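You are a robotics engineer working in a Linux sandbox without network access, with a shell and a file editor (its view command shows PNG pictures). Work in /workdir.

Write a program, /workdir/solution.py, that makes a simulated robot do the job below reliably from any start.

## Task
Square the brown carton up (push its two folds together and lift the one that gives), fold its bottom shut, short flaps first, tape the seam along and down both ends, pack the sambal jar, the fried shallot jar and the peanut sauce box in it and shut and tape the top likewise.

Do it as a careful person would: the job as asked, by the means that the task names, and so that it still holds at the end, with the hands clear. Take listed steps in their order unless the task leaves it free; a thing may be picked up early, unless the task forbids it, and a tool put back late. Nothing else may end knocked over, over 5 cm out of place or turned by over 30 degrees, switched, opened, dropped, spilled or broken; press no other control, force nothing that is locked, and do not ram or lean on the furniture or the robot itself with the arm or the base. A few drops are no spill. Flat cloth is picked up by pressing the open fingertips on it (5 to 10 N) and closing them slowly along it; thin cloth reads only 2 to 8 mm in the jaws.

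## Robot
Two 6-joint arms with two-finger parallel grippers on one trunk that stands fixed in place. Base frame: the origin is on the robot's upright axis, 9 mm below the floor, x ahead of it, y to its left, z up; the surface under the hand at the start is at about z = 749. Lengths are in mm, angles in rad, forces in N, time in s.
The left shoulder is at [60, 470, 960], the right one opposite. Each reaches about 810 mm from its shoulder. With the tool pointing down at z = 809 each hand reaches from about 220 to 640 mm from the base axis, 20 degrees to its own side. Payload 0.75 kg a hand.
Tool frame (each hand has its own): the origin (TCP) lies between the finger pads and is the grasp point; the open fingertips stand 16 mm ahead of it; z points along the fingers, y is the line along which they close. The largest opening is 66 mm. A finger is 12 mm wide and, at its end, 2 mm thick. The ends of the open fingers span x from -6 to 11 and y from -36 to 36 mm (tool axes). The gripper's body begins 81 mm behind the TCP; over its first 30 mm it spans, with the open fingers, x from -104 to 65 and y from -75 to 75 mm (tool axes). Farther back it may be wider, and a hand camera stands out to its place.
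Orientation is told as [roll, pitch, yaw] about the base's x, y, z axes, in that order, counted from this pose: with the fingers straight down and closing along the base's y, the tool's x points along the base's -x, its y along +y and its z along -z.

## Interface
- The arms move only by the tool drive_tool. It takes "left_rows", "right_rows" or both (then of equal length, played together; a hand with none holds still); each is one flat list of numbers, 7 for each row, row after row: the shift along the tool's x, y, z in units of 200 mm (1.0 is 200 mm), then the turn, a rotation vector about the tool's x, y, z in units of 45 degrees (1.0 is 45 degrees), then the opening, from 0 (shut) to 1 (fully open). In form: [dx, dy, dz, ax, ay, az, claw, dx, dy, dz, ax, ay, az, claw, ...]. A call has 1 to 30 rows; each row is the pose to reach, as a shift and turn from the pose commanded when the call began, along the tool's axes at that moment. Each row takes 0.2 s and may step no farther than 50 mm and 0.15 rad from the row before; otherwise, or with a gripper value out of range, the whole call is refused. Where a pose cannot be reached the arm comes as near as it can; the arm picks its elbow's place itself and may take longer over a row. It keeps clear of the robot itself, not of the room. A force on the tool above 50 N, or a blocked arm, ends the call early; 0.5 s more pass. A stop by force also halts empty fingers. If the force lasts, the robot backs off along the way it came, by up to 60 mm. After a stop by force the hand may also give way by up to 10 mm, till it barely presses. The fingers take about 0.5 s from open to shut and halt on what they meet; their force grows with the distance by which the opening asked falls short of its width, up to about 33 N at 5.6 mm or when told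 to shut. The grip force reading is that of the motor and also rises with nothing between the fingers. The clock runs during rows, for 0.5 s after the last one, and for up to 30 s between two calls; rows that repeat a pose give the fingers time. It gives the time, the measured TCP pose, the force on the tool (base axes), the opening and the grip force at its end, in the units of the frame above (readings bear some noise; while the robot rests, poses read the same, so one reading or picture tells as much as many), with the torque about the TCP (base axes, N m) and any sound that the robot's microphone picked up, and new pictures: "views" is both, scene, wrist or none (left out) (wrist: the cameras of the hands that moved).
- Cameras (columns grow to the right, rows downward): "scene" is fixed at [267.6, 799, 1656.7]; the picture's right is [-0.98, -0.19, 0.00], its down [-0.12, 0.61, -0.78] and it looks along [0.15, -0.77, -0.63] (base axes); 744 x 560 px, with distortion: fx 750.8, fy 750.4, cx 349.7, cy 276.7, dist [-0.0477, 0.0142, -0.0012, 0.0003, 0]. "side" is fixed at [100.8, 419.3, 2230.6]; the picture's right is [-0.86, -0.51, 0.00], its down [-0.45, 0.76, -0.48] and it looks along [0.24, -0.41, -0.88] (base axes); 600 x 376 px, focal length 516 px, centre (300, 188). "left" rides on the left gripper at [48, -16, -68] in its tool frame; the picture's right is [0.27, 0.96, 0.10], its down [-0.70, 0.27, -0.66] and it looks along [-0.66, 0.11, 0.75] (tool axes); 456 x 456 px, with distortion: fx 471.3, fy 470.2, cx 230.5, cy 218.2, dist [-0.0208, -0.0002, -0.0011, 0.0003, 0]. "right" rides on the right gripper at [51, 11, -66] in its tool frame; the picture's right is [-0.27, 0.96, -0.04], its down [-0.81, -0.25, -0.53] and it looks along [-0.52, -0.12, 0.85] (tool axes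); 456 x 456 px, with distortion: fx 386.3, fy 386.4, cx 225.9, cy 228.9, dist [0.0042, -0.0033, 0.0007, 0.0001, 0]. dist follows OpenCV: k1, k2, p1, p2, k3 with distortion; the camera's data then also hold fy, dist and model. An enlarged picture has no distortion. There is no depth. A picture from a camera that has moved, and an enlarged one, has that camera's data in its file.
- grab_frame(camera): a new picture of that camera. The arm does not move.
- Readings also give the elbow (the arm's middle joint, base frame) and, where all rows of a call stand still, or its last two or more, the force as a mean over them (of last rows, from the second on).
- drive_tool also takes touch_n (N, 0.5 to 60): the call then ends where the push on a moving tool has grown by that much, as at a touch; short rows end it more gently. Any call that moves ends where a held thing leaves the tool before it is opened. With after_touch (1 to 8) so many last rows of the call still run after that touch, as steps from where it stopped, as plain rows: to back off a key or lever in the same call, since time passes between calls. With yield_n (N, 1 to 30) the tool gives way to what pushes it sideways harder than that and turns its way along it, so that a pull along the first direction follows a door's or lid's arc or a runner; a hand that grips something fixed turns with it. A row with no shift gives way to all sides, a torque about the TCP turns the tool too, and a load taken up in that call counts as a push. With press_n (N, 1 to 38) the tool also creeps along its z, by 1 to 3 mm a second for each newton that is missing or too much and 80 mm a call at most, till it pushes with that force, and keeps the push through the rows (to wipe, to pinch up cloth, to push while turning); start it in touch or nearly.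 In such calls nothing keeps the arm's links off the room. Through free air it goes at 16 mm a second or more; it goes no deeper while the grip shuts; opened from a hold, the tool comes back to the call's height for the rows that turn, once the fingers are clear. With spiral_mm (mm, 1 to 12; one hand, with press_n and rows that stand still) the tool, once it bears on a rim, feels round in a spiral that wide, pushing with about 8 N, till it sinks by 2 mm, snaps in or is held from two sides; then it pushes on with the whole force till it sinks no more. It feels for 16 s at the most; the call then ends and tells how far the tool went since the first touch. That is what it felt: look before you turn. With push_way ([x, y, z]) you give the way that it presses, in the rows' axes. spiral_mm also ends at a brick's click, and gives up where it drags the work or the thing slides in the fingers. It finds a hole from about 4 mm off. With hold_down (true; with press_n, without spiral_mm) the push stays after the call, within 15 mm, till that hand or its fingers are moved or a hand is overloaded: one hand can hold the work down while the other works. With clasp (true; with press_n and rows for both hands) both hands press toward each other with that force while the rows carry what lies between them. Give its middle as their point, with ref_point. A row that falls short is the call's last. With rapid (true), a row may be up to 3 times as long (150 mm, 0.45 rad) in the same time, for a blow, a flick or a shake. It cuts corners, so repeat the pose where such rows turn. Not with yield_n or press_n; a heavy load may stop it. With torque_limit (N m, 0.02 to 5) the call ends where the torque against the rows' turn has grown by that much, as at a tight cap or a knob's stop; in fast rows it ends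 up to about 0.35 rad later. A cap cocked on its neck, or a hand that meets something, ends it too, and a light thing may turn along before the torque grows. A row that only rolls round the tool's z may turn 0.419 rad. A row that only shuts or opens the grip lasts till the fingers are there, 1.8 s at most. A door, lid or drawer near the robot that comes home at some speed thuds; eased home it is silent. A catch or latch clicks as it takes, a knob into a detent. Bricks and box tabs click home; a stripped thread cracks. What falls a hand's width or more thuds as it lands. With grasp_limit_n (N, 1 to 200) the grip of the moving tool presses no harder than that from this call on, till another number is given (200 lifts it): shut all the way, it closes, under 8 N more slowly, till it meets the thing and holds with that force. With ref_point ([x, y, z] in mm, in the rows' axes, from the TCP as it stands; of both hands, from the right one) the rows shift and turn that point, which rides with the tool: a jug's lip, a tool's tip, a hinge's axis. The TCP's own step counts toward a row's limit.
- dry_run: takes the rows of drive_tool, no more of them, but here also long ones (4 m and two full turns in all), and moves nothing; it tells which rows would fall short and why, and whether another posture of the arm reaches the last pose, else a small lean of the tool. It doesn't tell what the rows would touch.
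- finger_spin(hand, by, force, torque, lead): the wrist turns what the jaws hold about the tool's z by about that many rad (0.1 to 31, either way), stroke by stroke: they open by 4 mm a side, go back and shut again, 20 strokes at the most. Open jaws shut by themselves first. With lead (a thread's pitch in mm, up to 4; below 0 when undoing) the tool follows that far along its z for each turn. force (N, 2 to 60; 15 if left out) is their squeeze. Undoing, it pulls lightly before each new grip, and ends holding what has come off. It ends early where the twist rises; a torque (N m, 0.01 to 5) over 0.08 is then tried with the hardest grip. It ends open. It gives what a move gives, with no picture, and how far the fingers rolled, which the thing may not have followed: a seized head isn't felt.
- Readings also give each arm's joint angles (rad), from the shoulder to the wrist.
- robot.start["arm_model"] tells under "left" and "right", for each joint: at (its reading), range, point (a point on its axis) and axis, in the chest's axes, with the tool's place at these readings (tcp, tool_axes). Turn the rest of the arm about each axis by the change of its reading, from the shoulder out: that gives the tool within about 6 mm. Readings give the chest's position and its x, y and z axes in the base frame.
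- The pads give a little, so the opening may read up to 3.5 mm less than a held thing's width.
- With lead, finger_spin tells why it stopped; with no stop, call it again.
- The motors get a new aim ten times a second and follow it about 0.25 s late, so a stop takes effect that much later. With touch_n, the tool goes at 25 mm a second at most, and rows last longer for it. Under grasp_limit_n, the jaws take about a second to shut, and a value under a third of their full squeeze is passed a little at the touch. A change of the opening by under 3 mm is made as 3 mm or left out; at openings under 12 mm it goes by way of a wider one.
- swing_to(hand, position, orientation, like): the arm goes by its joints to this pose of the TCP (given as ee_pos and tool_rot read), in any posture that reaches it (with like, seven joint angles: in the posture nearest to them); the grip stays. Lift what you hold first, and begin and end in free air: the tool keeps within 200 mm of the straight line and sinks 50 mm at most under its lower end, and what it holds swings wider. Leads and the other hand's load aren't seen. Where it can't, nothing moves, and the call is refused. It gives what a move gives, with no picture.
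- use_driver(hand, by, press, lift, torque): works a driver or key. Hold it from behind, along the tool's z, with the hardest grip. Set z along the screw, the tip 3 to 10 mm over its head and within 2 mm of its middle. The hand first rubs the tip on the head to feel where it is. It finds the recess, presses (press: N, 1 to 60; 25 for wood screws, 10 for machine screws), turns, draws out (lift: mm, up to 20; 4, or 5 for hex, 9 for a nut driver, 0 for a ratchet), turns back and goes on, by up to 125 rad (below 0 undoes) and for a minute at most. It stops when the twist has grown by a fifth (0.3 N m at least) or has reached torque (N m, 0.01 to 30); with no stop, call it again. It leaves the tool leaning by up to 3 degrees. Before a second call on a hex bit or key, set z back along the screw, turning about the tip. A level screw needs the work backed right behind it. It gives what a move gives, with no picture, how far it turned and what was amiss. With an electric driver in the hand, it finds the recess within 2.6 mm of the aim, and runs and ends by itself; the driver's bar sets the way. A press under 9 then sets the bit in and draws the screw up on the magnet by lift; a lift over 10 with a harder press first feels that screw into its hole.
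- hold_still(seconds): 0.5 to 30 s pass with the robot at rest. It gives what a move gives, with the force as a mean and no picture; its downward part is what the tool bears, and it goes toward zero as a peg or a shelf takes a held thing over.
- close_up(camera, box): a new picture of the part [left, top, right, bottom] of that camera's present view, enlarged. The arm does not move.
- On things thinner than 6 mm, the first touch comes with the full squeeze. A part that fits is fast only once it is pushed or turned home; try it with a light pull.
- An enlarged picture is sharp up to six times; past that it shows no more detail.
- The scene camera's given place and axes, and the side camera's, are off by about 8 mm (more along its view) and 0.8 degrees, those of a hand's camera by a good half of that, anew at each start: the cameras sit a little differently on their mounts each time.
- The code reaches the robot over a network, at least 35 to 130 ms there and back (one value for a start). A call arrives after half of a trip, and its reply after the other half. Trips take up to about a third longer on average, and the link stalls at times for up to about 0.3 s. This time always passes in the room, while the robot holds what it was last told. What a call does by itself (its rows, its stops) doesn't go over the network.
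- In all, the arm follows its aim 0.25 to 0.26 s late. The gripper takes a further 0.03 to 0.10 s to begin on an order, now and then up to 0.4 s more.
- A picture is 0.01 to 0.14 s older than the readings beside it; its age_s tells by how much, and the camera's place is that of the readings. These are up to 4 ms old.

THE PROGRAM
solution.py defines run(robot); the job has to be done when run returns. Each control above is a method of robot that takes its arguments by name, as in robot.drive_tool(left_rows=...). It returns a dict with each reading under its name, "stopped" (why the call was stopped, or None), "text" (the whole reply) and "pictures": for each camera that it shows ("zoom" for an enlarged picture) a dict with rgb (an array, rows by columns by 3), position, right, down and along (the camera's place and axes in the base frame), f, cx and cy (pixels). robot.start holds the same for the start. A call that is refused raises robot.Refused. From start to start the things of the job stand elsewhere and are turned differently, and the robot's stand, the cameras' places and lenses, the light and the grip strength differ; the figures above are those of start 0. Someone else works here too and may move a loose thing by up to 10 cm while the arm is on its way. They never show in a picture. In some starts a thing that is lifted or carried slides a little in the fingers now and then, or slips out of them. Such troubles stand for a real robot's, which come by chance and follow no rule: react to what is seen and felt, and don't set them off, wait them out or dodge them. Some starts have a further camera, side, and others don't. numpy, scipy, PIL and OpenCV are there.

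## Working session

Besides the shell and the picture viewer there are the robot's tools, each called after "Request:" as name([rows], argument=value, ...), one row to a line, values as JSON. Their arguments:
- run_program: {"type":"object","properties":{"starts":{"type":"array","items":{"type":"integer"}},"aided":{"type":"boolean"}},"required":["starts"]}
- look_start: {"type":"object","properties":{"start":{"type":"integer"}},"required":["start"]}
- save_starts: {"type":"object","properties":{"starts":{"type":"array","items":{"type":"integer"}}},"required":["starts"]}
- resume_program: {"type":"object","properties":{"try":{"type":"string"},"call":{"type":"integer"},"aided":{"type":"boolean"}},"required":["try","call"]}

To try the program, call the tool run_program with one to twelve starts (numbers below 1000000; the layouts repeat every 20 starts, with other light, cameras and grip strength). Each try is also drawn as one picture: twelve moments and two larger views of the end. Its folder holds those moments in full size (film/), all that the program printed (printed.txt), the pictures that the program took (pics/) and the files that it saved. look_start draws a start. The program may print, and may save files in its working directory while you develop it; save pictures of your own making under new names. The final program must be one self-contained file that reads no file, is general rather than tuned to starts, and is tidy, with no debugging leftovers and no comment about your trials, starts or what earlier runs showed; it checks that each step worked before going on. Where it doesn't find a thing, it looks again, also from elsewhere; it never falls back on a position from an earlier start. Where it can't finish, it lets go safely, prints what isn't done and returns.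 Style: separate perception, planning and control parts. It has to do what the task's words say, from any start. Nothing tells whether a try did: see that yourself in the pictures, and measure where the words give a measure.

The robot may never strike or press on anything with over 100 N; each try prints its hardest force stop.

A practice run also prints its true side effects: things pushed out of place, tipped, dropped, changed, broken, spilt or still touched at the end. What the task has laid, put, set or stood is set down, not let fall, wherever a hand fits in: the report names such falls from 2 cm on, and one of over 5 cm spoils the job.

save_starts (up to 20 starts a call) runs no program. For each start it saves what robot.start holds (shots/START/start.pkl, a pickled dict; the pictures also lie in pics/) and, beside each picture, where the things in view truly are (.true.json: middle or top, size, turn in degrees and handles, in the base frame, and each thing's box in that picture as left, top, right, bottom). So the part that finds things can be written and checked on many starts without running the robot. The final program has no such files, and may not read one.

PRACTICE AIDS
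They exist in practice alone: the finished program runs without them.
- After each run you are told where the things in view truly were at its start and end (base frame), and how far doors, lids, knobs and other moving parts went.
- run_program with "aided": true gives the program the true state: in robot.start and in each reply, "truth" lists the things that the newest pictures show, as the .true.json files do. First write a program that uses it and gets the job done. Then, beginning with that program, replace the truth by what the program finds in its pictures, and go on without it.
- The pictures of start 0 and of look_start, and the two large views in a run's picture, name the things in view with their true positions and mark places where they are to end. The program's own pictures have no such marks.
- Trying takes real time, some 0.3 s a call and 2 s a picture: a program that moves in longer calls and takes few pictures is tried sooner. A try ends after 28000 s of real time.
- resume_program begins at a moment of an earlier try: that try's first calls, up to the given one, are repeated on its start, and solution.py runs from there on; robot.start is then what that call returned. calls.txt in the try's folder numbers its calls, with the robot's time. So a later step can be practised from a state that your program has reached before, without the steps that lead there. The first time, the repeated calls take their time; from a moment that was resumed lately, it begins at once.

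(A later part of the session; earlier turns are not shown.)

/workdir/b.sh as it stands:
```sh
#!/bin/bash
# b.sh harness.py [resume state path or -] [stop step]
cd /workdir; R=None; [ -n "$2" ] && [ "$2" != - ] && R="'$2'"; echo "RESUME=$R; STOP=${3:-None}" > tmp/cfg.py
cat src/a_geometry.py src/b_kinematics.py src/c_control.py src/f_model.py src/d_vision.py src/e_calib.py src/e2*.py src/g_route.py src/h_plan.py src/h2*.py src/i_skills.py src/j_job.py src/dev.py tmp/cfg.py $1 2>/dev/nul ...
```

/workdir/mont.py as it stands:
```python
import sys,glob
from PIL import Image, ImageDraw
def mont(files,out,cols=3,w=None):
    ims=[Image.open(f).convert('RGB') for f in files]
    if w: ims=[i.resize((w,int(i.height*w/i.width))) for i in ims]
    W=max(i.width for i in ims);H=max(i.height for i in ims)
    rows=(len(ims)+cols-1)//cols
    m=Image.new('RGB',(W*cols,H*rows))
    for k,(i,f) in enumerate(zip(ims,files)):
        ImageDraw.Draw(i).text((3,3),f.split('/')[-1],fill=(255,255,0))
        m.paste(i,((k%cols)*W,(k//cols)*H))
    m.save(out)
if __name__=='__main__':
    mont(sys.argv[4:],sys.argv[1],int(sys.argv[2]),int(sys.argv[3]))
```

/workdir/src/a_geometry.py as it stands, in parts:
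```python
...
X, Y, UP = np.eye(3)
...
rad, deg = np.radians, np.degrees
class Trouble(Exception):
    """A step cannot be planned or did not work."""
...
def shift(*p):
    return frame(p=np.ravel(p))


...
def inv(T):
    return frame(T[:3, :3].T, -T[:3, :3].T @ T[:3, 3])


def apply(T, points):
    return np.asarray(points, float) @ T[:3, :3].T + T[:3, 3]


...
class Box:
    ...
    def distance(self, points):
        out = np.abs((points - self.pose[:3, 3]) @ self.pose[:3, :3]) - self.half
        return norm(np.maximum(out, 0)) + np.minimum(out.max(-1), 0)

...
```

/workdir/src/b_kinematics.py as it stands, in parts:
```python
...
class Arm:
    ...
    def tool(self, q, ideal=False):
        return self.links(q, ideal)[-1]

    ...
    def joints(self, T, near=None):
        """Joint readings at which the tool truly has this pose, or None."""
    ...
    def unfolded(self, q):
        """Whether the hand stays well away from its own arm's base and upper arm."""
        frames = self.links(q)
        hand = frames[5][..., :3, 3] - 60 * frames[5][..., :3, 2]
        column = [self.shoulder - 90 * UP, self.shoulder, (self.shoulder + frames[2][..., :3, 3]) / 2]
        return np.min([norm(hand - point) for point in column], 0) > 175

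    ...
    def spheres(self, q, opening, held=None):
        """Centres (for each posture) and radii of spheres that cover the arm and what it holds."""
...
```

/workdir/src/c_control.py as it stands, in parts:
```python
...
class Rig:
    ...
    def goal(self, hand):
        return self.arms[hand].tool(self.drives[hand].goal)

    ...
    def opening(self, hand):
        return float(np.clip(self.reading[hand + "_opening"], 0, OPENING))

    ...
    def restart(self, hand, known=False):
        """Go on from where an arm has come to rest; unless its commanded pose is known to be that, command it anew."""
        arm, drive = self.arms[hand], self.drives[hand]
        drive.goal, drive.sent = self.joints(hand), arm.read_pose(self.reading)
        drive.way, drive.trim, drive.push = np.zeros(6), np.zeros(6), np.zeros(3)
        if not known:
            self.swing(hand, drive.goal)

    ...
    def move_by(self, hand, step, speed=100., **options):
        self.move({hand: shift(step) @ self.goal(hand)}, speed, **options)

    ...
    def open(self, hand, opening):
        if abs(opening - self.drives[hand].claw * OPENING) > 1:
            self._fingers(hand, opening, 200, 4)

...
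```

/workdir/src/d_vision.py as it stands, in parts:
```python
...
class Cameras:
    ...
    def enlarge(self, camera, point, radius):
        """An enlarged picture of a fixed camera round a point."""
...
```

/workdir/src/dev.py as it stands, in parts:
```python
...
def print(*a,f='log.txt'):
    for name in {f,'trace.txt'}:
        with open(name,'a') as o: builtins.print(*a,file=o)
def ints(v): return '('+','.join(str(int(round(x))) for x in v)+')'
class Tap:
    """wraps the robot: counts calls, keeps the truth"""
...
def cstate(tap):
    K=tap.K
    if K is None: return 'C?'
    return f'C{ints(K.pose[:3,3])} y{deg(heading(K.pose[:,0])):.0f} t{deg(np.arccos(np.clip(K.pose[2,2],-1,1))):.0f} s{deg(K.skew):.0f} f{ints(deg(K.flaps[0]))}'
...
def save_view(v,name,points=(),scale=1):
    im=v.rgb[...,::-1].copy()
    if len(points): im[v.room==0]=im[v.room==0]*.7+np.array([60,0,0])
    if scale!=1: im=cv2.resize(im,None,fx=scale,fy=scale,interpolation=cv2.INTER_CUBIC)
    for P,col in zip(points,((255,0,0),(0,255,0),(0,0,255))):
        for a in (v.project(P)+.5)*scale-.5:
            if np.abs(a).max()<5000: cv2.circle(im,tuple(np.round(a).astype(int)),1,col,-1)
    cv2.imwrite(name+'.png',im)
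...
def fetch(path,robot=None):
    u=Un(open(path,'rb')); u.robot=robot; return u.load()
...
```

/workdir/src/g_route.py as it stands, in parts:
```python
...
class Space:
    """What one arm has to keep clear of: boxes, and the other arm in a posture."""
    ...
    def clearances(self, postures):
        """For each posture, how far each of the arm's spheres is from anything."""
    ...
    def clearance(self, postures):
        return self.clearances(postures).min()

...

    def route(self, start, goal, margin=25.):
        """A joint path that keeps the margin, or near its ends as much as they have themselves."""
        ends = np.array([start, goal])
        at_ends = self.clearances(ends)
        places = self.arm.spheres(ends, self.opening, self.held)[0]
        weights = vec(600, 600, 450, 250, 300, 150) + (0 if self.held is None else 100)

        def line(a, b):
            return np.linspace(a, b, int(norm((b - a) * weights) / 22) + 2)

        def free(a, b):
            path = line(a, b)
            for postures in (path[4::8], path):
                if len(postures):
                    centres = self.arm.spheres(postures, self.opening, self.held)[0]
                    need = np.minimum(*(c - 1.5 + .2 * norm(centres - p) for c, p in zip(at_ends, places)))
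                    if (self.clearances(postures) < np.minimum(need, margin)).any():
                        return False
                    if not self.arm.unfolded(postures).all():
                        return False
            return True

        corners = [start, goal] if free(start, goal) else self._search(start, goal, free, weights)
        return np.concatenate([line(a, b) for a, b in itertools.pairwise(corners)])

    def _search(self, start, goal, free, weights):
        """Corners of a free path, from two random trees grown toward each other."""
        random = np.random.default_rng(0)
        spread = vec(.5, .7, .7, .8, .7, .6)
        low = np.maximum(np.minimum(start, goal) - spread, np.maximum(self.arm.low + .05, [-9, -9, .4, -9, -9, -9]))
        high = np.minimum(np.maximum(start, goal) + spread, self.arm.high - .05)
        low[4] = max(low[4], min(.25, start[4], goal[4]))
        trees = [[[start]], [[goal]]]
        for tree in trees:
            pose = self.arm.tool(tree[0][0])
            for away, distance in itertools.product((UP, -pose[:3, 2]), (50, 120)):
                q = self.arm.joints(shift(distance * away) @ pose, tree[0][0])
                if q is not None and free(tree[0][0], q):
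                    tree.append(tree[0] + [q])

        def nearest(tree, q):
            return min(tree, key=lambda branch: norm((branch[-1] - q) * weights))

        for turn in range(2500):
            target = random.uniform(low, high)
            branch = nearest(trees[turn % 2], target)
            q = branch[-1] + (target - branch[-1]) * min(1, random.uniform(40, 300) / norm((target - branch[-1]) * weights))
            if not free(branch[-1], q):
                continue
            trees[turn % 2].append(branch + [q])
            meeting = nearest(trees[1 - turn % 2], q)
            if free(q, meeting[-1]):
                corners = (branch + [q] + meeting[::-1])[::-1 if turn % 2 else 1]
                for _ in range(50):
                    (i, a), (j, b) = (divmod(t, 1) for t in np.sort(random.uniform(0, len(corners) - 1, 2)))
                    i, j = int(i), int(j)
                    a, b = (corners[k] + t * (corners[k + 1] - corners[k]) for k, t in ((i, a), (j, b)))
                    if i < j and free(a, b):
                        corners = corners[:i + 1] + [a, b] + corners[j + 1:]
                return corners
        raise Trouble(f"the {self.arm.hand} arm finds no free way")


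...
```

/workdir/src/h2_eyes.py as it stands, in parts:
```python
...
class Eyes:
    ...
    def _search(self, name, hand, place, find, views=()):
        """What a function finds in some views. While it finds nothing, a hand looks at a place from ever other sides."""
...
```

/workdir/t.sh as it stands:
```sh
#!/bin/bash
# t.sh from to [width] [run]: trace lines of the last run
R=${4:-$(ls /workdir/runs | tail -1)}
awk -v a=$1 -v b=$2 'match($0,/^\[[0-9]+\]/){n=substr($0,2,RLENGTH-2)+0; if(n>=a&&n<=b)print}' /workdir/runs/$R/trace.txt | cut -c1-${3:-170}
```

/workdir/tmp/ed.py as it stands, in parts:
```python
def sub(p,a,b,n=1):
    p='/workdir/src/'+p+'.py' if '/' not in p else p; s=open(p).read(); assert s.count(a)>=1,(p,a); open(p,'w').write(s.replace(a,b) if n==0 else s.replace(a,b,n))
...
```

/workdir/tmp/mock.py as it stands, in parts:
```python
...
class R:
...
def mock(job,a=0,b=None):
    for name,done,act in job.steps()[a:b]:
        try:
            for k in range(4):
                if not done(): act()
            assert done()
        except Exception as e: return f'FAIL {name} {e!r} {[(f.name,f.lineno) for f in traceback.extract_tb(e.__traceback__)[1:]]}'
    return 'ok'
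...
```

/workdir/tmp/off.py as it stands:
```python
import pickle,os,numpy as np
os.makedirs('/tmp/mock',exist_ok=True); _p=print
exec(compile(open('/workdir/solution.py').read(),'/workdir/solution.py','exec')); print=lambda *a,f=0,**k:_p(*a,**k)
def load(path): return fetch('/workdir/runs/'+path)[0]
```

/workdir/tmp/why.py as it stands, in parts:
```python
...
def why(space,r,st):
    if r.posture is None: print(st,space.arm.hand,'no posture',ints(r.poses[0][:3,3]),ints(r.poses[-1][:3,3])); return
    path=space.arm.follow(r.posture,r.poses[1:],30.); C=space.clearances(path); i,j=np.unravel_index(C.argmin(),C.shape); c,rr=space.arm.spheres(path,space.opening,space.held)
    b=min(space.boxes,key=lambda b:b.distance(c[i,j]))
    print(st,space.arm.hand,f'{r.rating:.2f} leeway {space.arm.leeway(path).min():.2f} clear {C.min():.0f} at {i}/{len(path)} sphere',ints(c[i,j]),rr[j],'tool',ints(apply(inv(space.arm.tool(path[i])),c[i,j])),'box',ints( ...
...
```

```bash
cd /workdir && cat tmp/t2.py tmp/ed.py; nproc; ./b.sh exp/real.py - && (for s in 067_start17/state198.pkl 067_start20/state198.pkl 067_start31/state193.pkl 067_start4/state191.pkl; do python3 tmp/why.py 4 $s & done; wait)
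```

```text
exec(open('/workdir/tmp/off.py').read()); import glob
def tgood(d,n):
    t=d['truth'][n]; return Good(n,d['off']@planar(*t['centre'][:2],t['foot_top_z'][0],rad(t['yaw'])*('box' in n)),vec(*t['size']),'jar' in n)
def tgun(d):
    t=d['truth']['red tape gun']; return Gun(d['off']@planar(*t['centre'][:2],t['foot_top_z'][0],rad(t['yaw'])))
def err(a,b,per=2*np.pi): return f"({a.pose[0,3]-b.pose[0,3]:.1f},{a.pose[1,3]-b.pose[1,3]:.1f},{deg(wrap(heading(a.pose[:,0])-heading(b.pose[:,0]),per)):.1f})"
def crop(v,things,size=300,others=()):
    W=[Wire(t) for t in things]; px=v.project(W[0].points); lo,hi=px.min(0),px.max(0); c=(lo+hi)/2; h=(hi-lo).max()*.62; k=size/(2*h)
    im=cv2.warpAffine(v.rgb[...,::-1].copy(),np.array([[k,0,size/2-k*c[0]],[0,k,size/2-k*c[1]]]),(size,size),flags=cv2.INTER_CUBIC)
    for w,col in zip(W,((255,0,0),(0,255,0))):
        for a in (v.project(w.points[w.seen(v,others)&v.shows(w.points)])-c)*k+size/2: cv2.circle(im,tuple(np.round(a).astype(int)),1,col,-1)
    return im
def sheet(ims,cols,name='/workdir/tmp/v.png'):
    ims=ims+[0*ims[0]]*(-len(ims)%cols); cv2.imwrite(name,np.vstack([np.hstack(ims[i:i+cols]) for i in range(0,len(ims),cols)]))
def tcart(d):
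    K=d['true']; K=replace(K,pose=d['off']@K.pose); b=K.base(d['scene'].table)
    return Carton.lying(b,K.skew) if K.pose[2,2]<.7 else Carton(b@shift(0,0,50 if K.pose[2,3]-b[2,3]<80 else Carton.RIM),K.flaps,K.skew)
def planpic(V,z,corner,boxes,cell=3.):
    plan=Plan(vec(500,-150,z),(350,800),cell); st=np.array([np.where(v.shows(plan.points)[...,None],plan.draw(v,v.rgb).astype(float),np.nan) for v in V])
    import warnings; warnings.simplefilter('ignore'); im=np.nan_to_num(np.nanmean(st,0)).astype(np.uint8)[...,::-1].copy()
    px=lambda P:np.int32((np.array(P)[:,:2]-plan.points[0,0,:2])/cell)
    cv2.polylines(im,[px(apply(corner,[(600,0,0),(0,0,0),(0,-1300,0)]))],False,(0,255,0))
    for b in boxes: cv2.polylines(im,[px(b.corners()[[0,2,6,4]])],True,(255,0,0)); cv2.putText(im,str(int(2*b.half[2])),tuple(px([b.pose[:3,3]])[0]),0,.4,(255,0,0))
    return im
def sub(p,a,b,n=1):
    p='/workdir/src/'+p+'.py' if '/' not in p else p; s=open(p).read(); assert s.count(a)>=1,(p,a); open(p,'w').write(s.replace(a,b) if n==0 else s.replace(a,b,n))
def cut(p,a,b,new):
    p='/workdir/src/'+p+'.py'; s=open(p).read(); i=s.index(a); j=s.index(b,i) if b else len(s); open(p,'w').write(s[:i]+new+s[j:])
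2
067_start31/state193.pkl ok [('samb', '(404,-53)', -88), ('frie', '(400,81)', 92), ('pean', '(408,15)', -178)]
067_start20/state198.pkl ok [('samb', '(404,-53)', -88), ('frie', '(400,81)', 92), ('pean', '(408,15)', -178)]
067_start4/state191.pkl ok [('samb', '(404,-53)', -88), ('frie', '(400,81)', 92), ('pean', '(408,15)', -178)]
067_start17/state198.pkl FAIL stand it upright Trouble('the left arm finds no free way') [('turn_upright', 2789), ('clasp_carton', 2405), ('begin', 2250), ('travel', 1642), ('route', 1598), ('_search', 1636)] [('samb', '(282,251)', 0), ('frie', '(322,332)', 0), ('pean', '(425,302)', -1)]
['turn_upright', 'clasp_carton', 'plan_clasp'] left 0.59 leeway 0.18 clear 9 at 32/35 sphere (415,287,817) 31.0 tool (11,4,-140) box (425,302,758) (42,25,19) 9
['turn_upright', 'clasp_carton', 'plan_clasp'] right 0.74 leeway 0.22 clear 10 at 1/35 sphere (511,-287,767) 18.0 tool (-98,-11,-113) box (825,-150,369) (675,1050,369) 10
['turn_upright', 'clasp_carton', 'plan_clasp'] left no posture (350,68,855) (415,170,856)
['turn_upright', 'clasp_carton', 'plan_clasp'] right 0.27 leeway 0.11 clear 10 at 1/35 sphere (511,-287,767) 18.0 tool (-98,-11,-113) box (825,-150,369) (675,1050,369) 10
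```

```bash
cd /workdir && cat > tmp/d1.py <<'EOF'
sys_argv=__import__('sys').argv[1:]; __import__('sys').argv[1:]=[]
exec(open('/workdir/tmp/why.py').read())
_r=Space.route
def route(s,a,b,margin=25.):
    try: return _r(s,a,b,margin)
    except Trouble:
        print('start',deg(a),'goal',deg(b),s.clearance(a),s.clearance(b))
        pose=s.arm.tool(b)
        for away,d in itertools.product((UP,-pose[:3,2]),(0,10,25,50,120)):
            q=s.arm.joints(shift(d*away)@pose,b)
            if q is None: print(d,None); continue
            C=s.clearances(q)[0]; j=C.argmin(); c,rr=s.arm.spheres(q,s.opening,s.held); bx=min(s.boxes,key=lambda x:x.distance(c[0,j]))
            print(ints(away*10),d,deg(q),round(C.min()),j,ints(c[0,j]),rr[j],ints(bx.pose[:3,3]),s.arm.unfolded(q))
        for m in (15,8,3):
            t=time.time()
            try: p=_r(s,a,b,m); print(m,'ok',len(p),time.time()-t); return p
            except Trouble: print(m,'no',time.time()-t)
        raise
Space.route=route
for path in sys_argv:
    job,i,n,T=fetch('/workdir/runs/'+path,R()); print(path,mock(job,i,7))
EOF
python3 tmp/d1.py 067_start17/state198.pkl > tmp/o1 & python3 tmp/d1.py 067_start43/state358.pkl; wait; cat tmp/o1; sed -n 1,183p src/b_kinematics.py | grep -n "def " 
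```

```text
start [-40.8   5.3  76.3 -16.   90.7  37. ] goal [ -45.4   32.7  129.6 -171.5   65.2   -1.8] 68.0920786005313 17.07017155329396
(0,0,10) 0 [ -45.4   32.7  129.6 -171.5   65.2   -1.8] 17 26 (300,190,804) 19.0 (274,252,783) True
(0,0,10) 10 [ -45.4   30.6  130.  -171.2   63.7   -2.3] 17 26 (300,190,814) 19.0 (274,252,783) True
(0,0,10) 25 [ -45.4   27.6  130.5 -170.8   61.3   -3.2] 18 26 (300,190,829) 19.0 (274,252,783) True
(0,0,10) 50 [ -45.3   22.6  131.1 -169.8   57.1   -4.8] 23 66 (383,66,914) 2.0 (366,29,864) True
(0,0,10) 120 [ -45.     9.9  130.2 -165.5   44.4  -11.3] 67 55 (383,68,976) 2.0 (444,-46,912) True
(-4,9,2) 0 [ -45.4   32.7  129.6 -171.5   65.2   -1.8] 17 26 (300,190,804) 19.0 (274,252,783) True
(-4,9,2) 10 [ -44.9   31.8  131.7 -171.1   66.4   -1.5] 8 26 (295,198,806) 19.0 (274,252,783) True
(-4,9,2) 25 [ -44.1   30.4  134.8 -170.4   68.2   -1.2] -5 26 (289,212,808) 19.0 (274,252,783) True
(-4,9,2) 50 [ -42.4   28.4  139.8 -169.1   71.1   -0.5] -27 26 (278,234,812) 19.0 (274,252,783) True
(-4,9,2) 120 [ -35.7   23.4  153.2 -163.1   79.1    2. ] -6 27 (250,291,802) 18.0 (274,252,783) True
15 ok 59 0.28278207778930664
067_start43/state358.pkl ok
start [-31.4  41.1  60.7 -55.4  79.3  11.4] goal [ -49.3   34.7  128.8 -157.2   64.8   -0.5] 44.95116992400354 12.08551838392534
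(0,0,10) 0 [ -49.3   34.7  128.8 -157.2   64.8   -0.5] 12 26 (301,192,798) 19.0 (282,251,775) True
(0,0,10) 10 [ -49.3   32.6  129.3 -157.    63.4   -1. ] 12 26 (301,192,808) 19.0 (282,251,775) True
(0,0,10) 25 [ -49.4   29.6  129.9 -156.7   61.1   -1.8] 14 26 (301,192,823) 19.0 (282,251,775) True
(0,0,10) 50 [ -49.4   24.7  130.5 -155.9   57.    -3.3] 21 27 (304,187,827) 18.0 (282,251,775) True
(0,0,10) 120 [ -49.5   11.9  129.9 -152.1   44.4   -9.3] 67 55 (384,70,969) 2.0 (445,-44,906) True
(-4,9,2) 0 [ -49.3   34.7  128.8 -157.2   64.8   -0.5] 12 26 (301,192,798) 19.0 (282,251,775) True
(-4,9,2) 10 [ -48.8   33.8  130.9 -156.9   66.    -0.2] 3 26 (297,201,799) 19.0 (282,251,775) True
(-4,9,2) 25 [ -48.    32.5  134.  -156.2   67.8    0.2] -10 26 (290,214,802) 19.0 (282,251,775) True
(-4,9,2) 50 [ -46.3   30.4  139.1 -154.9   70.8    0.9] -26 27 (282,231,784) 18.0 (282,251,775) True
(-4,9,2) 120 [ -39.8   25.5  152.4 -149.1   78.8    3.6] -3 27 (252,294,796) 18.0 (282,251,775) True
15 ok 48 0.2495288848876953
067_start17/state198.pkl ok
11:def tips_at(point, R):
32:    def __init__(self, hand, start):
42:    def set_error(self, e):
52:    def read_pose(self, reading):
56:    def read_joints(self, reading):
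59:    def ideal_joints(self, read_pose, rough):
64:    def links(self, q, ideal=False):
73:    def tool(self, q, ideal=False):
76:    def _joints(self, T, near):
91:    def joints(self, T, near=None):
102:    def postures(self, T):
111:    def flipped(q):
114:    def leeway(self, q):
119:    def unfolded(self, q):
126:    def follow(self, q, poses, step=8.):
140:    def levers(self, q, point):
146:    def weight_torque(self, q, load=(0., (0, 0, 0))):
158:    def parts(self, opening):
176:    def spheres(self, q, opening, held=None):
```

```bash
cd /workdir && python3 - <<'EOF'
exec(open('tmp/ed.py').read())
sub('g_route','''    def route(self, start, goal, margin=25.):
        """A joint path that keeps the margin, or near its ends as much as they have themselves."""''','''    def route(self, start, goal):
        """A joint path that keeps a wide margin if it can, and near its ends as much as they have themselves."""''')
sub('g_route','''        corners = [start, goal] if free(start, goal) else self._search(start, goal, free, weights)
        return np.concatenate([line(a, b) for a, b in itertools.pairwise(corners)])
''','''        for margin in (25, 14, 6):
            corners = [start, goal] if free(start, goal) else self._search(start, goal, free, weights)
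            if corners:
                return np.concatenate([line(a, b) for a, b in itertools.pairwise(corners)])
        raise Trouble(f"the {self.arm.hand} arm finds no free way")
''')
sub('g_route','''from two random trees grown toward each other."""''','''from two random trees grown toward each other; None if they do not meet."""''')
sub('g_route','''                return corners
        raise Trouble(f"the {self.arm.hand} arm finds no free way")''','''                return corners
        return None''')
sub('g_route','range(2500)','range(1500)')
EOF
grep -v "heard: snap'" runs/067_start15/log.txt | cut -c1-240; ./t.sh 322 362 150 067_start15
```

```text
calibrated 18 18 (-1,2,0)
0-59 survey 156s   
59-107 set_goods_aside 113s   
107-171 square_up 179s C(428,-55,815) y-88 t90 s-2 f(0,0,0,0)  
171-193 turn_bottom_up 62s C(423,14,861) y-88 t0 s1 f(0,0,0,0)  
193-242 fold 147s C(424,15,861) y-89 t0 s2 f(88,52,88,52)  
  @361 [('find_carton', 2180)] C(371,162,888) y-75 t21 s0 f(90,90,90,90)
Trying to tape its bottom: the carton is not to be seen
242-381 tape its bottom FAILED Trouble('the carton is not to be seen') [('review', 2183), ('find_carton', 2180)] C(371,162,888) y-75 t21 s0 f(90,90,90,90)
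[322] run_ta:2635 C(412,-62,861) y-64 t0 s0 f(90,90,90,90) |r e(-1,0,-1) p(0,0,0) o22 tw0 F25 rigid(-135,-3,48) true(-123,3,41) tw(-1,1) 
[323] run_ta:2635 C(412,-62,861) y-64 t0 s0 f(90,90,90,90) |r e(-1,0,2) p(0,0,0) o22 tw0 F25 rigid(-134,-2,51) true(-123,3,46) tw(-1,1) 
[324] run_ta:2636 C(412,-62,861) y-64 t0 s0 f(90,90,90,90) |r e(-2,1,1) p(0,0,0) o22 tw0 F25 rigid(-126,-4,50) true(-117,1,43) tw(-1,0) 
[325] run_ta:2636 C(412,-62,861) y-64 t0 s0 f(90,90,90,90) |r e(8,-4,1) p(2,-4,0) o23 tw5 F25 rigid(-114,1,54) true(-118,7,32) tw(-7,1) 
[326] run_ta:2636 C(412,-62,861) y-64 t0 s0 f(90,90,90,90) |r e(9,-5,3) p(2,-4,0) o24 tw10 F25 rigid(-104,1,65) true(-116,5,32) tw(-11,0) rip
[327] run_ta:2636 C(412,-62,861) y-64 t0 s0 f(90,90,90,90) |r e(8,-5,2) p(2,-4,0) o26 tw15 F25 rigid(-96,1,49) true(-116,8,3) tw(-16,1) rip
[328] run_ta:2639 C(412,-62,861) y-64 t0 s0 f(90,90,90,90) |r e(0,0,1) p(2,-4,0) o26 tw17 F25 rigid(-88,-3,50) true(-116,3,0) tw(-18,1) 
[329] run_ta:2639 C(412,-63,861) y-64 t0 s0 f(90,90,90,90) |r e(-2,0,1) p(2,-4,0) o27 tw18 F25 rigid(-82,-4,49) true(-117,2,1) tw(-19,1) snap
[330] run_ta:2642 C(412,-63,861) y-64 t0 s0 f(90,90,90,90) |r e(4,-2,-2) p(0,0,0) o27 tw18 F25 rigid(-84,0,41) true(-127,6,0) tw(-19,1) 
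[331] run_ta:2643 C(412,-63,861) y-64 t0 s0 f(90,90,90,90) |r e(0,0,-4) p(0,0,0) o27 tw18 F25 rigid(-104,-3,157) true(-150,3,121) tw(-19,1) 
[332] run_ta:2644 C(412,-63,861) y-64 t0 s0 f(90,90,90,90) |l e(-1,0,-4) p(0,0,0) o0 rigid(-105,-2,158) true(-151,4,121) tw(-19,1) 
[333] run_ta:2645 C(429,-50,921) y-64 t6 s0 f(90,90,90,90) |l e(1,1,-3) p(0,0,0) o0 rigid(-108,-18,91) true(-150,-15,50) tw(-19,1) 
[334] tape_s:2563 C(418,-45,919) y-63 t17 s0 f(90,90,90,90) |r e(-1,1,-1) p(0,0,0) o22 tw0 F25 rigid(413,-137,18) true(423,-123,11) tw(-2,0) 
[335] tape_s:2564 C(418,-45,919) y-63 t16 s0 f(90,90,90,90) |r e(-5,72,61) p(0,0,0) o22 tw-0 F26 rigid(476,-103,42) true(487,-90,49) tw(-1,1) 
[336] tape_s:2564 C(418,-45,919) y-63 t16 s0 f(90,90,90,90) |r e(2,0,2) p(0,0,0) o22 tw-0 F25 rigid(584,-132,-21) true(596,-118,-19) tw(-1,1) 
[337] leave_:2522 C(418,-45,919) y-63 t16 s0 f(90,90,90,90) |r e(2,0,1) p(0,0,0) o22 
[338] leave_:2522 C(418,-45,919) y-63 t16 s0 f(90,90,90,90) |r e(2,-1,1) p(0,0,0) o44 
[339] leave_:2524 C(418,-45,919) y-63 t16 s0 f(90,90,90,90) |r e(1,0,1) p(0,0,0) o44 
[340] C(418,-45,919) y-63 t16 s0 f(90,90,90,90) |r e(-1,1,3) p(0,0,0) o44 
[341] C(418,-45,919) y-63 t16 s0 f(90,90,90,90) |r e(-1,1,3) p(0,0,0) o66 
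[344] C(353,129,978) y-81 t54 s0 f(90,90,90,90) |l e(0,0,-1) p(0,0,0) o0 
[345] C(371,162,888) y-75 t21 s0 f(90,90,90,90) |l e(0,1,0) p(0,0,0) o66 
[347] C(371,162,888) y-75 t21 s0 f(90,90,90,90) |r e(0,1,0) p(0,0,0) o66 
[351] C(371,162,888) y-75 t21 s0 f(90,90,90,90) |l e(0,0,-1) p(0,0,0) o66 
[353] C(371,162,888) y-75 t21 s0 f(90,90,90,90) |r e(-1,0,-1) p(0,0,0) o66 
[357] C(371,162,888) y-75 t21 s0 f(90,90,90,90) |l e(1,-2,1) p(0,0,0) o66 
[359] C(371,162,888) y-75 t21 s0 f(90,90,90,90) |r e(0,1,0) p(0,0,0) o66 
[362] back_o:2257 C(371,162,888) y-75 t21 s0 f(90,90,90,90) |l e(2,-1,1) p(0,0,0) o66 |r e(0,1,0) p(0,0,0) o66 
```

```bash
cd /workdir && ./t.sh 300 321 150 067_start15; ls runs/067_start15 runs/067_start15/film; ls runs/067_start15/pics | tail -22; for r in 10 56 43 13 32 27; do grep -h "p(0,0,-17)" runs/067_start$r/trace.txt | cut -c1-130;  grep -h "run_ta:2644" runs/067_start$r/trace.txt | cut -c1-130; done
```

```text
[300] run_ta:2627 C(412,-62,861) y-64 t0 s0 f(90,90,90,90) |r e(0,0,3) p(0,0,0) o22 tw0 F24 rigid(90,-1,72) true(91,1,62) tw(-1,1) 
[301] run_ta:2627 C(412,-62,861) y-64 t0 s0 f(90,90,90,90) |r e(1,-1,3) p(0,0,-7) o22 tw0 F25 rigid(91,0,72) true(92,2,62) tw(-1,1) rip
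[302] run_ta:2627 C(412,-62,861) y-64 t0 s0 f(90,90,90,90) |r e(3,-3,2) p(0,0,-7) o22 tw0 F25 rigid(74,0,72) true(76,1,62) tw(-1,0) rip
[303] run_ta:2627 C(412,-62,861) y-64 t0 s0 f(90,90,90,90) |r e(3,-2,2) p(0,0,-7) o22 tw0 F25 rigid(54,0,72) true(56,4,62) tw(-1,1) rip
[304] run_ta:2627 C(412,-62,861) y-64 t0 s0 f(90,90,90,90) |r e(3,-3,2) p(0,0,-7) o22 tw0 F25 rigid(35,0,72) true(39,3,62) tw(0,1) rip
[305] run_ta:2627 C(412,-62,861) y-64 t0 s0 f(90,90,90,90) |r e(4,-2,2) p(0,0,-7) o22 tw0 F25 rigid(14,2,72) true(16,5,62) tw(-1,1) rip
[306] run_ta:2628 C(412,-62,861) y-64 t0 s0 f(90,90,90,90) |l e(-3,-1,0) p(0,0,0) o66 rigid(14,1,72) true(16,6,62) tw(-1,1) 
[307] run_ta:2629 C(412,-62,861) y-64 t0 s0 f(90,90,90,90) |l e(1,0,1) p(0,0,0) o66 rigid(14,1,72) true(16,6,62) tw(-1,1) 
[308] run_ta:2630 C(412,-62,861) y-64 t0 s0 f(90,90,90,90) |l e(1,2,0) p(0,0,0) o0 rigid(14,1,72) true(16,6,62) tw(-1,1) 
[309] run_ta:2630 C(412,-62,861) y-64 t0 s0 f(90,90,90,90) |l e(0,1,0) p(0,0,0) o0 rigid(14,1,72) true(16,6,62) tw(-1,1) 
[310] run_ta:2632 C(412,-62,861) y-64 t0 s0 f(90,90,90,90) |l e(0,0,0) p(0,0,0) o0 rigid(14,1,72) true(16,6,62) tw(-1,1) 
[311] run_ta:2633 C(412,-62,861) y-64 t0 s0 f(90,90,90,90) |l e(0,0,-4) p(0,0,-17) o0 rigid(14,1,72) true(15,4,62) tw(-1,1) 
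[312] run_ta:2634 C(412,-62,861) y-64 t0 s0 f(90,90,90,90) |r e(3,-3,2) p(0,0,-7) o22 tw0 F25 rigid(-7,0,72) true(-4,2,62) tw(-1,0) rip
[313] run_ta:2634 C(412,-62,861) y-64 t0 s0 f(90,90,90,90) |r e(3,-3,2) p(0,0,-7) o22 tw0 F25 rigid(-7,0,72) true(-4,2,62) tw(-1,0) 
[314] run_ta:2634 C(412,-62,861) y-64 t0 s0 f(90,90,90,90) |r e(3,-2,2) p(0,0,-7) o22 tw0 F25 rigid(-28,2,72) true(-26,5,62) tw(-1,1) rip
[315] run_ta:2634 C(412,-62,861) y-64 t0 s0 f(90,90,90,90) |r e(2,-1,2) p(0,0,-7) o22 tw0 F25 rigid(-49,1,72) true(-47,6,62) tw(-1,1) rip
[316] run_ta:2634 C(412,-62,861) y-64 t0 s0 f(90,90,90,90) |r e(4,-2,2) p(0,0,-7) o22 tw0 F25 rigid(-68,1,72) true(-64,3,62) tw(0,0) rip
[317] run_ta:2634 C(412,-62,861) y-64 t0 s0 f(90,90,90,90) |r e(3,-2,2) p(0,0,-7) o22 tw0 F25 rigid(-89,1,71) true(-87,4,62) tw(-1,1) rip
[318] run_ta:2635 C(412,-62,861) y-64 t0 s0 f(90,90,90,90) |r e(0,1,-4) p(0,0,0) o22 tw0 F24 rigid(-97,-4,79) true(-94,0,69) tw(-1,1) 
[319] run_ta:2635 C(412,-62,861) y-64 t0 s0 f(90,90,90,90) |r e(-1,0,-4) p(0,0,0) o22 tw0 F25 rigid(-134,-3,45) true(-123,3,40) tw(-1,1) 
[320] run_ta:2635 C(412,-62,861) y-64 t0 s0 f(90,90,90,90) |r e(0,0,0) p(0,0,0) o22 tw0 F25 rigid(-133,-2,50) true(-123,2,44) tw(-1,0) 
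[321] run_ta:2635 C(412,-62,861) y-64 t0 s0 f(90,90,90,90) |r e(-1,1,-1) p(0,0,0) o22 tw0 F25 rigid(-135,-2,48) true(-125,1,43) tw(-1,0) 
runs/067_start15:
calls.txt
fail.pkl
film
film.png
log.txt
pics
printed.txt
see.txt
see040_rate.pkl
see059_fixtures.pkl
see062_near.pkl
see076_near.pkl
see091_near.pkl
see104_jars.pkl
see107_box.pkl
see111_near.pkl
see122_carton.pkl
see125_near.pkl
see136_carton.pkl
see143_near.pkl
see171_carton.pkl
see178_near.pkl
see193_carton.pkl
see198_near.pkl
see242_carton.pkl
see255_near.pkl
see272_carton.pkl
see275_near.pkl
see282_near.pkl
see286_roller.pkl
see343_gun.pkl
see350_carton.pkl
see356_carton.pkl
see361_carton.pkl
see370_carton.pkl
see376_carton.pkl
see381_carton.pkl
solution.py
state0.pkl
state107.pkl
state171.pkl
state193.pkl
state242.pkl
state59.pkl
trace.txt

runs/067_start15/film:
00_0s.png
01_21s.png
02_71s.png
03_104s.png
04_150s.png
05_188s.png
06_278s.png
07_347s.png
08_437s.png
09_544s.png
10_778s.png
11_864s.png
413_zoom.json
413_zoom.png
414_zoom.json
414_zoom.png
416_left.json
416_left.png
418_right.json
418_right.png
419_zoom.json
419_zoom.png
420_zoom.json
420_zoom.png
423_left.json
423_left.png
425_right.json
425_right.png
426_zoom.json
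426_zoom.png
427_scene.json
427_scene.png
428_side.json
428_side.png
[390] run_ta:2633 C(412,-60,857) y-64 t0 s0 f(90,90,90,90) |l e(0,0,-4) p(0,0,-17) o0 rigid(17,7,75) true(15,4,62) tw(-1,-1) 
[715] run_ta:2633 C(412,-57,788) y-64 t0 s0 f(90,90,90,90) |l e(0,1,-4) p(0,0,-17) o0 rigid(17,2,61) true(15,4,62) tw(-1,0) 
[408] run_ta:2644 C(413,-61,857) y-63 t0 s0 f(90,90,90,90) |l e(0,0,-4) p(0,0,0) o0 rigid(-104,0,154) true(-150,2,114) tw(-19,0) 
[738] run_ta:2644 C(412,-57,788) y-64 t0 s0 f(90,90,90,90) |l e(0,1,-3) p(0,0,0) o0 rigid(-106,-3,143) true(-153,0,120) tw(-17,0) 
[340] run_ta:2633 C(409,-57,852) y-63 t0 s0 f(90,90,90,90) |l e(-1,0,-2) p(0,0,-17) o0 rigid(21,5,69) true(12,6,62) tw(-1,0) 
[680] run_ta:2633 C(409,-54,783) y-63 t0 s0 f(90,90,90,90) |l e(-1,1,-1) p(0,0,-17) o0 rigid(21,-12,67) true(12,3,62) tw(0,4) 
[360] run_ta:2644 C(408,-57,852) y-63 t0 s0 f(90,90,90,90) |l e(-1,0,-2) p(0,0,0) o0 rigid(-97,1,143) true(-147,0,112) tw(-16,0) 
[707] run_ta:2644 C(409,-54,783) y-63 t0 s0 f(90,90,90,90) |l e(0,0,-1) p(0,0,0) o0 rigid(-93,-13,150) true(-147,0,118) tw(-17,4) 
[319] run_ta:2633 C(413,-65,865) y-64 t0 s0 f(90,90,90,90) |l e(1,-1,-2) p(0,0,-17) o0 rigid(11,1,61) true(14,0,62) tw(0,0) 
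[340] run_ta:2644 C(412,-65,865) y-64 t0 s0 f(90,90,90,90) |l e(0,-1,-1) p(0,0,0) o0 rigid(-152,0,126) true(-160,1,123) tw(-4,0) 
```

```bash
cd /workdir && sed -n '325,350p' runs/067_start15/calls.txt | cut -c1-90; ls runs/067_start15/pics | grep png | tail -22 | tr '\n' ' '; grep -n "^\[29[0-9]\]\|^\[28[0-9]\]" runs/067_start15/trace.txt | cut -c1-140 | head -8
```

```text
325 656.7 s drive_tool
326 658.3 s drive_tool
327 660.3 s drive_tool
328 662.3 s drive_tool
329 664.1 s drive_tool
330 665.8 s drive_tool
331 668.2 s drive_tool
332 670.2 s drive_tool
333 672.0 s drive_tool
334 678.3 s drive_tool
335 682.3 s drive_tool
336 686.2 s drive_tool
337 687.4 s drive_tool
338 689.8 s drive_tool
339 691.8 s drive_tool
340 694.2 s drive_tool
341 695.8 s drive_tool
342 695.9 s grab_frame
343 696.0 s close_up
344 699.3 s drive_tool
345 701.0 s drive_tool
346 701.1 s grab_frame
347 704.9 s drive_tool
348 705.0 s grab_frame
349 705.1 s close_up
350 705.2 s close_up
391_zoom.png 392_zoom.png 395_left.png 397_right.png 398_zoom.png 399_zoom.png 401_left.png 403_right.png 404_zoom.png 410_left.png 412_right.png 413_zoom.png 414_zoom.png 416_left.png 418_right.png 419_zoom.png 420_zoom.png 423_left.png 425_right.png 426_zoom.png 427_scene.png 428_side.png 228:[280] run_ta:2616 C(412,-62,861) y-64 t0 s0 f(87,50,87,51) |l e(1,0,0) p(0,0,0) o66 rigid(398,-116,-8) true(403,-115,-7) tw(-1,1) 
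230:[283] run_ta:2618 C(412,-62,861) y-64 t0 s0 f(90,90,90,90) |l e(-3,0,0) p(0,0,-14) o64 rigid(398,-116,-8) true(402,-116,-7) tw(-1,1) 
231:[284] run_ta:2621 C(412,-62,861) y-64 t0 s0 f(90,90,90,90) |r e(0,0,-3) p(0,0,0) o22 tw0 F25 rigid(129,-1,64) true(132,2,57) tw(-1,1) 
232:[285] run_ta:2622 C(412,-62,861) y-64 t0 s0 f(90,90,90,90) |r e(0,0,-1) p(0,0,0) o22 tw0 F25 rigid(129,-1,66) true(130,1,59) tw(-1,1) 
234:[287] run_ta:2624 C(412,-62,861) y-64 t0 s0 f(90,90,90,90) |r e(-1,0,-2) p(0,0,0) o22 tw0 F25 rigid(126,-3,8) true(128,-1,1) tw(-1,1) 
235:[288] run_ta:2624 C(412,-62,861) y-64 t0 s0 f(90,90,90,90) |r e(-1,0,0) p(0,0,0) o22 tw0 F25 rigid(127,-3,10) true(128,-1,4) tw(-1,1) 
236:[289] run_ta:2625 C(412,-62,861) y-64 t0 s0 f(90,90,90,90) |r e(-1,0,-1) p(0,0,0) o22 tw0 F25 rigid(113,-3,9) true(115,1,2) tw(-1,1) 
237:[290] run_ta:2625 C(412,-62,861) y-64 t0 s0 f(90,90,90,90) |r e(-3,5,-1) p(-2,4,0) o22 tw-2 F25 rigid(106,-3,9) true(116,-2,1) tw(2,0) 
```

```bash
cd /workdir && cat > exp/stuck.py <<'EOF'
def run(robot):
    tap=Tap(robot); job,i,tap.n,T=fetch('/workdir/runs/067_start15/fail.pkl',tap); tap.n=333; rig=tap.rig=job.rig; rig.reading=robot.start
    tips=rig.tips('left'); print('tips in carton',apply(inv(tap.K.pose),tips),cstate(tap))
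    for c in job.eyes.cameras.wide:
        v=job.eyes.cameras.enlarge(c,tips,70); save_view(v,'z_'+c)
    rig.drives['left'].claw=0; rig.drives['left'].held=None
    rig.restart('left'); print(cstate(tap))
    for k in range(3):
        rig.move_by('left',-10*rig.goal('left')[:3,2],40); print('back',apply(inv(tap.K.pose),rig.tips('left')),cstate(tap))
    for o in (4,8,14,22):
        rig.open('left',o); print('open',o,rig.opening('left'),apply(inv(tap.K.pose),rig.tips('left')),cstate(tap))
EOF
./b.sh exp/stuck.py -
```

```text
(no output)
```

Request:
resume_program(try="067_start15", call=333, aided=true)

```text
start 15: the program ran to its end; ended at 683 s after 10 calls; force stops 0; side effects: carton back bottom is still touched; tape gun is still touched; picture: runs/068_start15/film.png
truly, at the start (base frame, mm): sambal jar middle [359.0, 69.0, 779.0], turned -94.0 degrees; brown carton inside top [383.0, -124.0, 815.0], turned -111.0 degrees; fried shallot jar middle [355.0, 146.0, 779.0], turned -79.0 degrees; peanut sauce box middle [479.0, 29.0, 761.0], turned -70.0 degrees; brown carton back top flap middle [451.0, -299.0, 752.0], turned to 0.0 degrees (shut 90.0, open 0.0); brown carton back wall middle [372.0, -269.0, 752.0], turned to 178.0 degrees (shut 90.0, open 0.0); brown carton right top flap middle [436.0, -326.0, 746.0], turned to -0.0 degrees (shut 90.0, open 0.0); brown carton right wall middle [361.0, -298.0, 746.0], turned to 2.0 degrees (shut 90.0, open 0.0); brown carton left bottom flap middle [358.0, -82.0, 750.0], turned to 0.0 degrees (shut 90.0, open 0.0); brown carton back bottom flap middle [294.0, -239.0, 752.0], turned to 0.0 degrees (shut 90.0, open 0.0); brown carton right bottom flap middle [287.0, -269.0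, 746.0], turned to -0.0 degrees (shut 90.0, open 0.0); brown carton front top flap middle [501.0, -169.0, 743.0], turned to 0.0 degrees (shut 90.0, open 0.0); brown carton left top flap middle [508.0, -139.0, 750.0], turned to 0.0 degrees (shut 90.0, open 0.0); brown carton left wall middle [433.0, -110.0, 750.0], turned to 2.0 degrees (shut 90.0, open 0.0); brown carton front bottom flap middle [344.0, -109.0, 743.0], turned to 0.0 degrees (shut 90.0, open 0.0); red tape gun middle [407.0, -567.0, 771.0], turned 2.0 degrees
truly, at the end (base frame, mm): brown carton middle [378.0, -52.0, 921.0], turned -64.0 degrees; sambal jar middle [300.0, 282.0, 779.0], turned -79.0 degrees; brown carton inside top [442.0, -24.0, 968.0], turned -64.0 degrees; fried shallot jar middle [322.0, 381.0, 779.0], turned -50.0 degrees; peanut sauce box middle [453.0, 297.0, 761.0], turned -2.0 degrees; brown carton left bottom flap middle [412.0, 34.0, 975.0], turned to 89.9 degrees (shut 90.0, open 0.0); red tape gun middle [342.0, 86.0, 1131.0], turned -64.0 degrees; brown carton back bottom flap middle [474.0, -9.0, 976.0], turned to 90.2 degrees (shut 90.0, open 0.0); brown carton left wall middle [398.0, 71.0, 934.0], turned to 89.8 degrees (shut 90.0, open 0.0); brown carton back wall middle [507.0, 11.0, 931.0], turned to 90.2 degrees (shut 90.0, open 0.0); brown carton front bottom flap middle [409.0, -41.0, 971.0], turned to 90.2 degrees (shut 90.0, open 0.0); brown carton right bottom flap middle [471.0, -84.0, 965.0], turned to 89.9 degrees (shut 90.0, open 0.0); brown carton left top flap middle [400.0, 79.0, 854.0], turned to 0.0 degrees (shut 90.0, open 0.0); brown carton back top flap middle [509.0, 19.0, 848.0], turned to 0.4 degrees (shut 90.0, open 0.0); brown carton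 right wall middle [488.0, -111.0, 918.0], turned to 89.8 degrees (shut 90.0, open 0.0); brown carton front top flap middle [381.0, -43.0, 838.0], turned to 0.8 degrees (shut 90.0, open 0.0)
truly, parts that move: brown carton back top flap turns from 90 (shut) to 0 (open) degrees: 0 at the start, -3.8 to 0.9 on the way, 0.4 at the end; brown carton back wall turns from 90 (shut) to 0 (open) degrees: 178 at the start, 45 to 178 on the way, 90.2 at the end; brown carton right top flap turns from 90 (shut) to 0 (open) degrees: -0 at the start, -0 to -0 on the way, -0 at the end; brown carton right wall turns from 90 (shut) to 0 (open) degrees: 2 at the start, 2 to 135 on the way, 89.8 at the end; brown carton left bottom flap turns from 90 (shut) to 0 (open) degrees: 0 at the start, 0 to 99.2 on the way, 89.9 at the end; brown carton back bottom flap turns from 90 (shut) to 0 (open) degrees: 0 at the start, 0 to 90.3 on the way, 90.2 at the end; brown carton right bottom flap turns from 90 (shut) to 0 (open) degrees: -0 at the start, -0 to 99.1 on the way, 89.9 at the end; brown carton front top flap turns from 90 (shut) to 0 (open) degrees: 0 at the start, 0 to 4.2 on the way, 0.8 at the end
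```

```bash
cd /workdir; cat runs/068_start15/log.txt; ls runs/068_start15; python3 mont.py tmp/v.png 2 500 runs/068_start15/z_*.png; grep -n "for margin" src/g_route.py
```

```text
tips in carton [-72.9  55.7  49.4] C(429,-50,921) y-64 t6 s0 f(90,90,90,90)
C(429,-50,921) y-64 t6 s0 f(90,90,90,90)
back [-72.5  55.5  49.8] C(432,-41,924) y-64 t6 s0 f(90,90,90,90)
back [-72.8  55.5  49.7] C(436,-33,928) y-64 t6 s0 f(90,90,90,90)
back [-72.3  55.6  49.5] C(439,-25,932) y-64 t6 s0 f(90,90,90,90)
open 4 4.1 [-71.7  54.6  52.3] C(440,-24,934) y-64 t6 s0 f(90,90,90,90)
open 8 8.4 [-71.5  53.7  54.1] C(440,-23,932) y-64 t6 s0 f(90,90,90,90)
open 14 14.6 [-70.6  53.   57.1] C(441,-21,929) y-64 t6 s0 f(90,90,90,90)
open 22 21.7 [-69.7  51.6  60.2] C(443,-20,926) y-64 t6 s0 f(90,90,90,90)
calls.txt
film
film.png
log.txt
pics
printed.txt
solution.py
trace.txt
z_scene.png
z_side.png
87:        for margin in (25, 14, 6):
```

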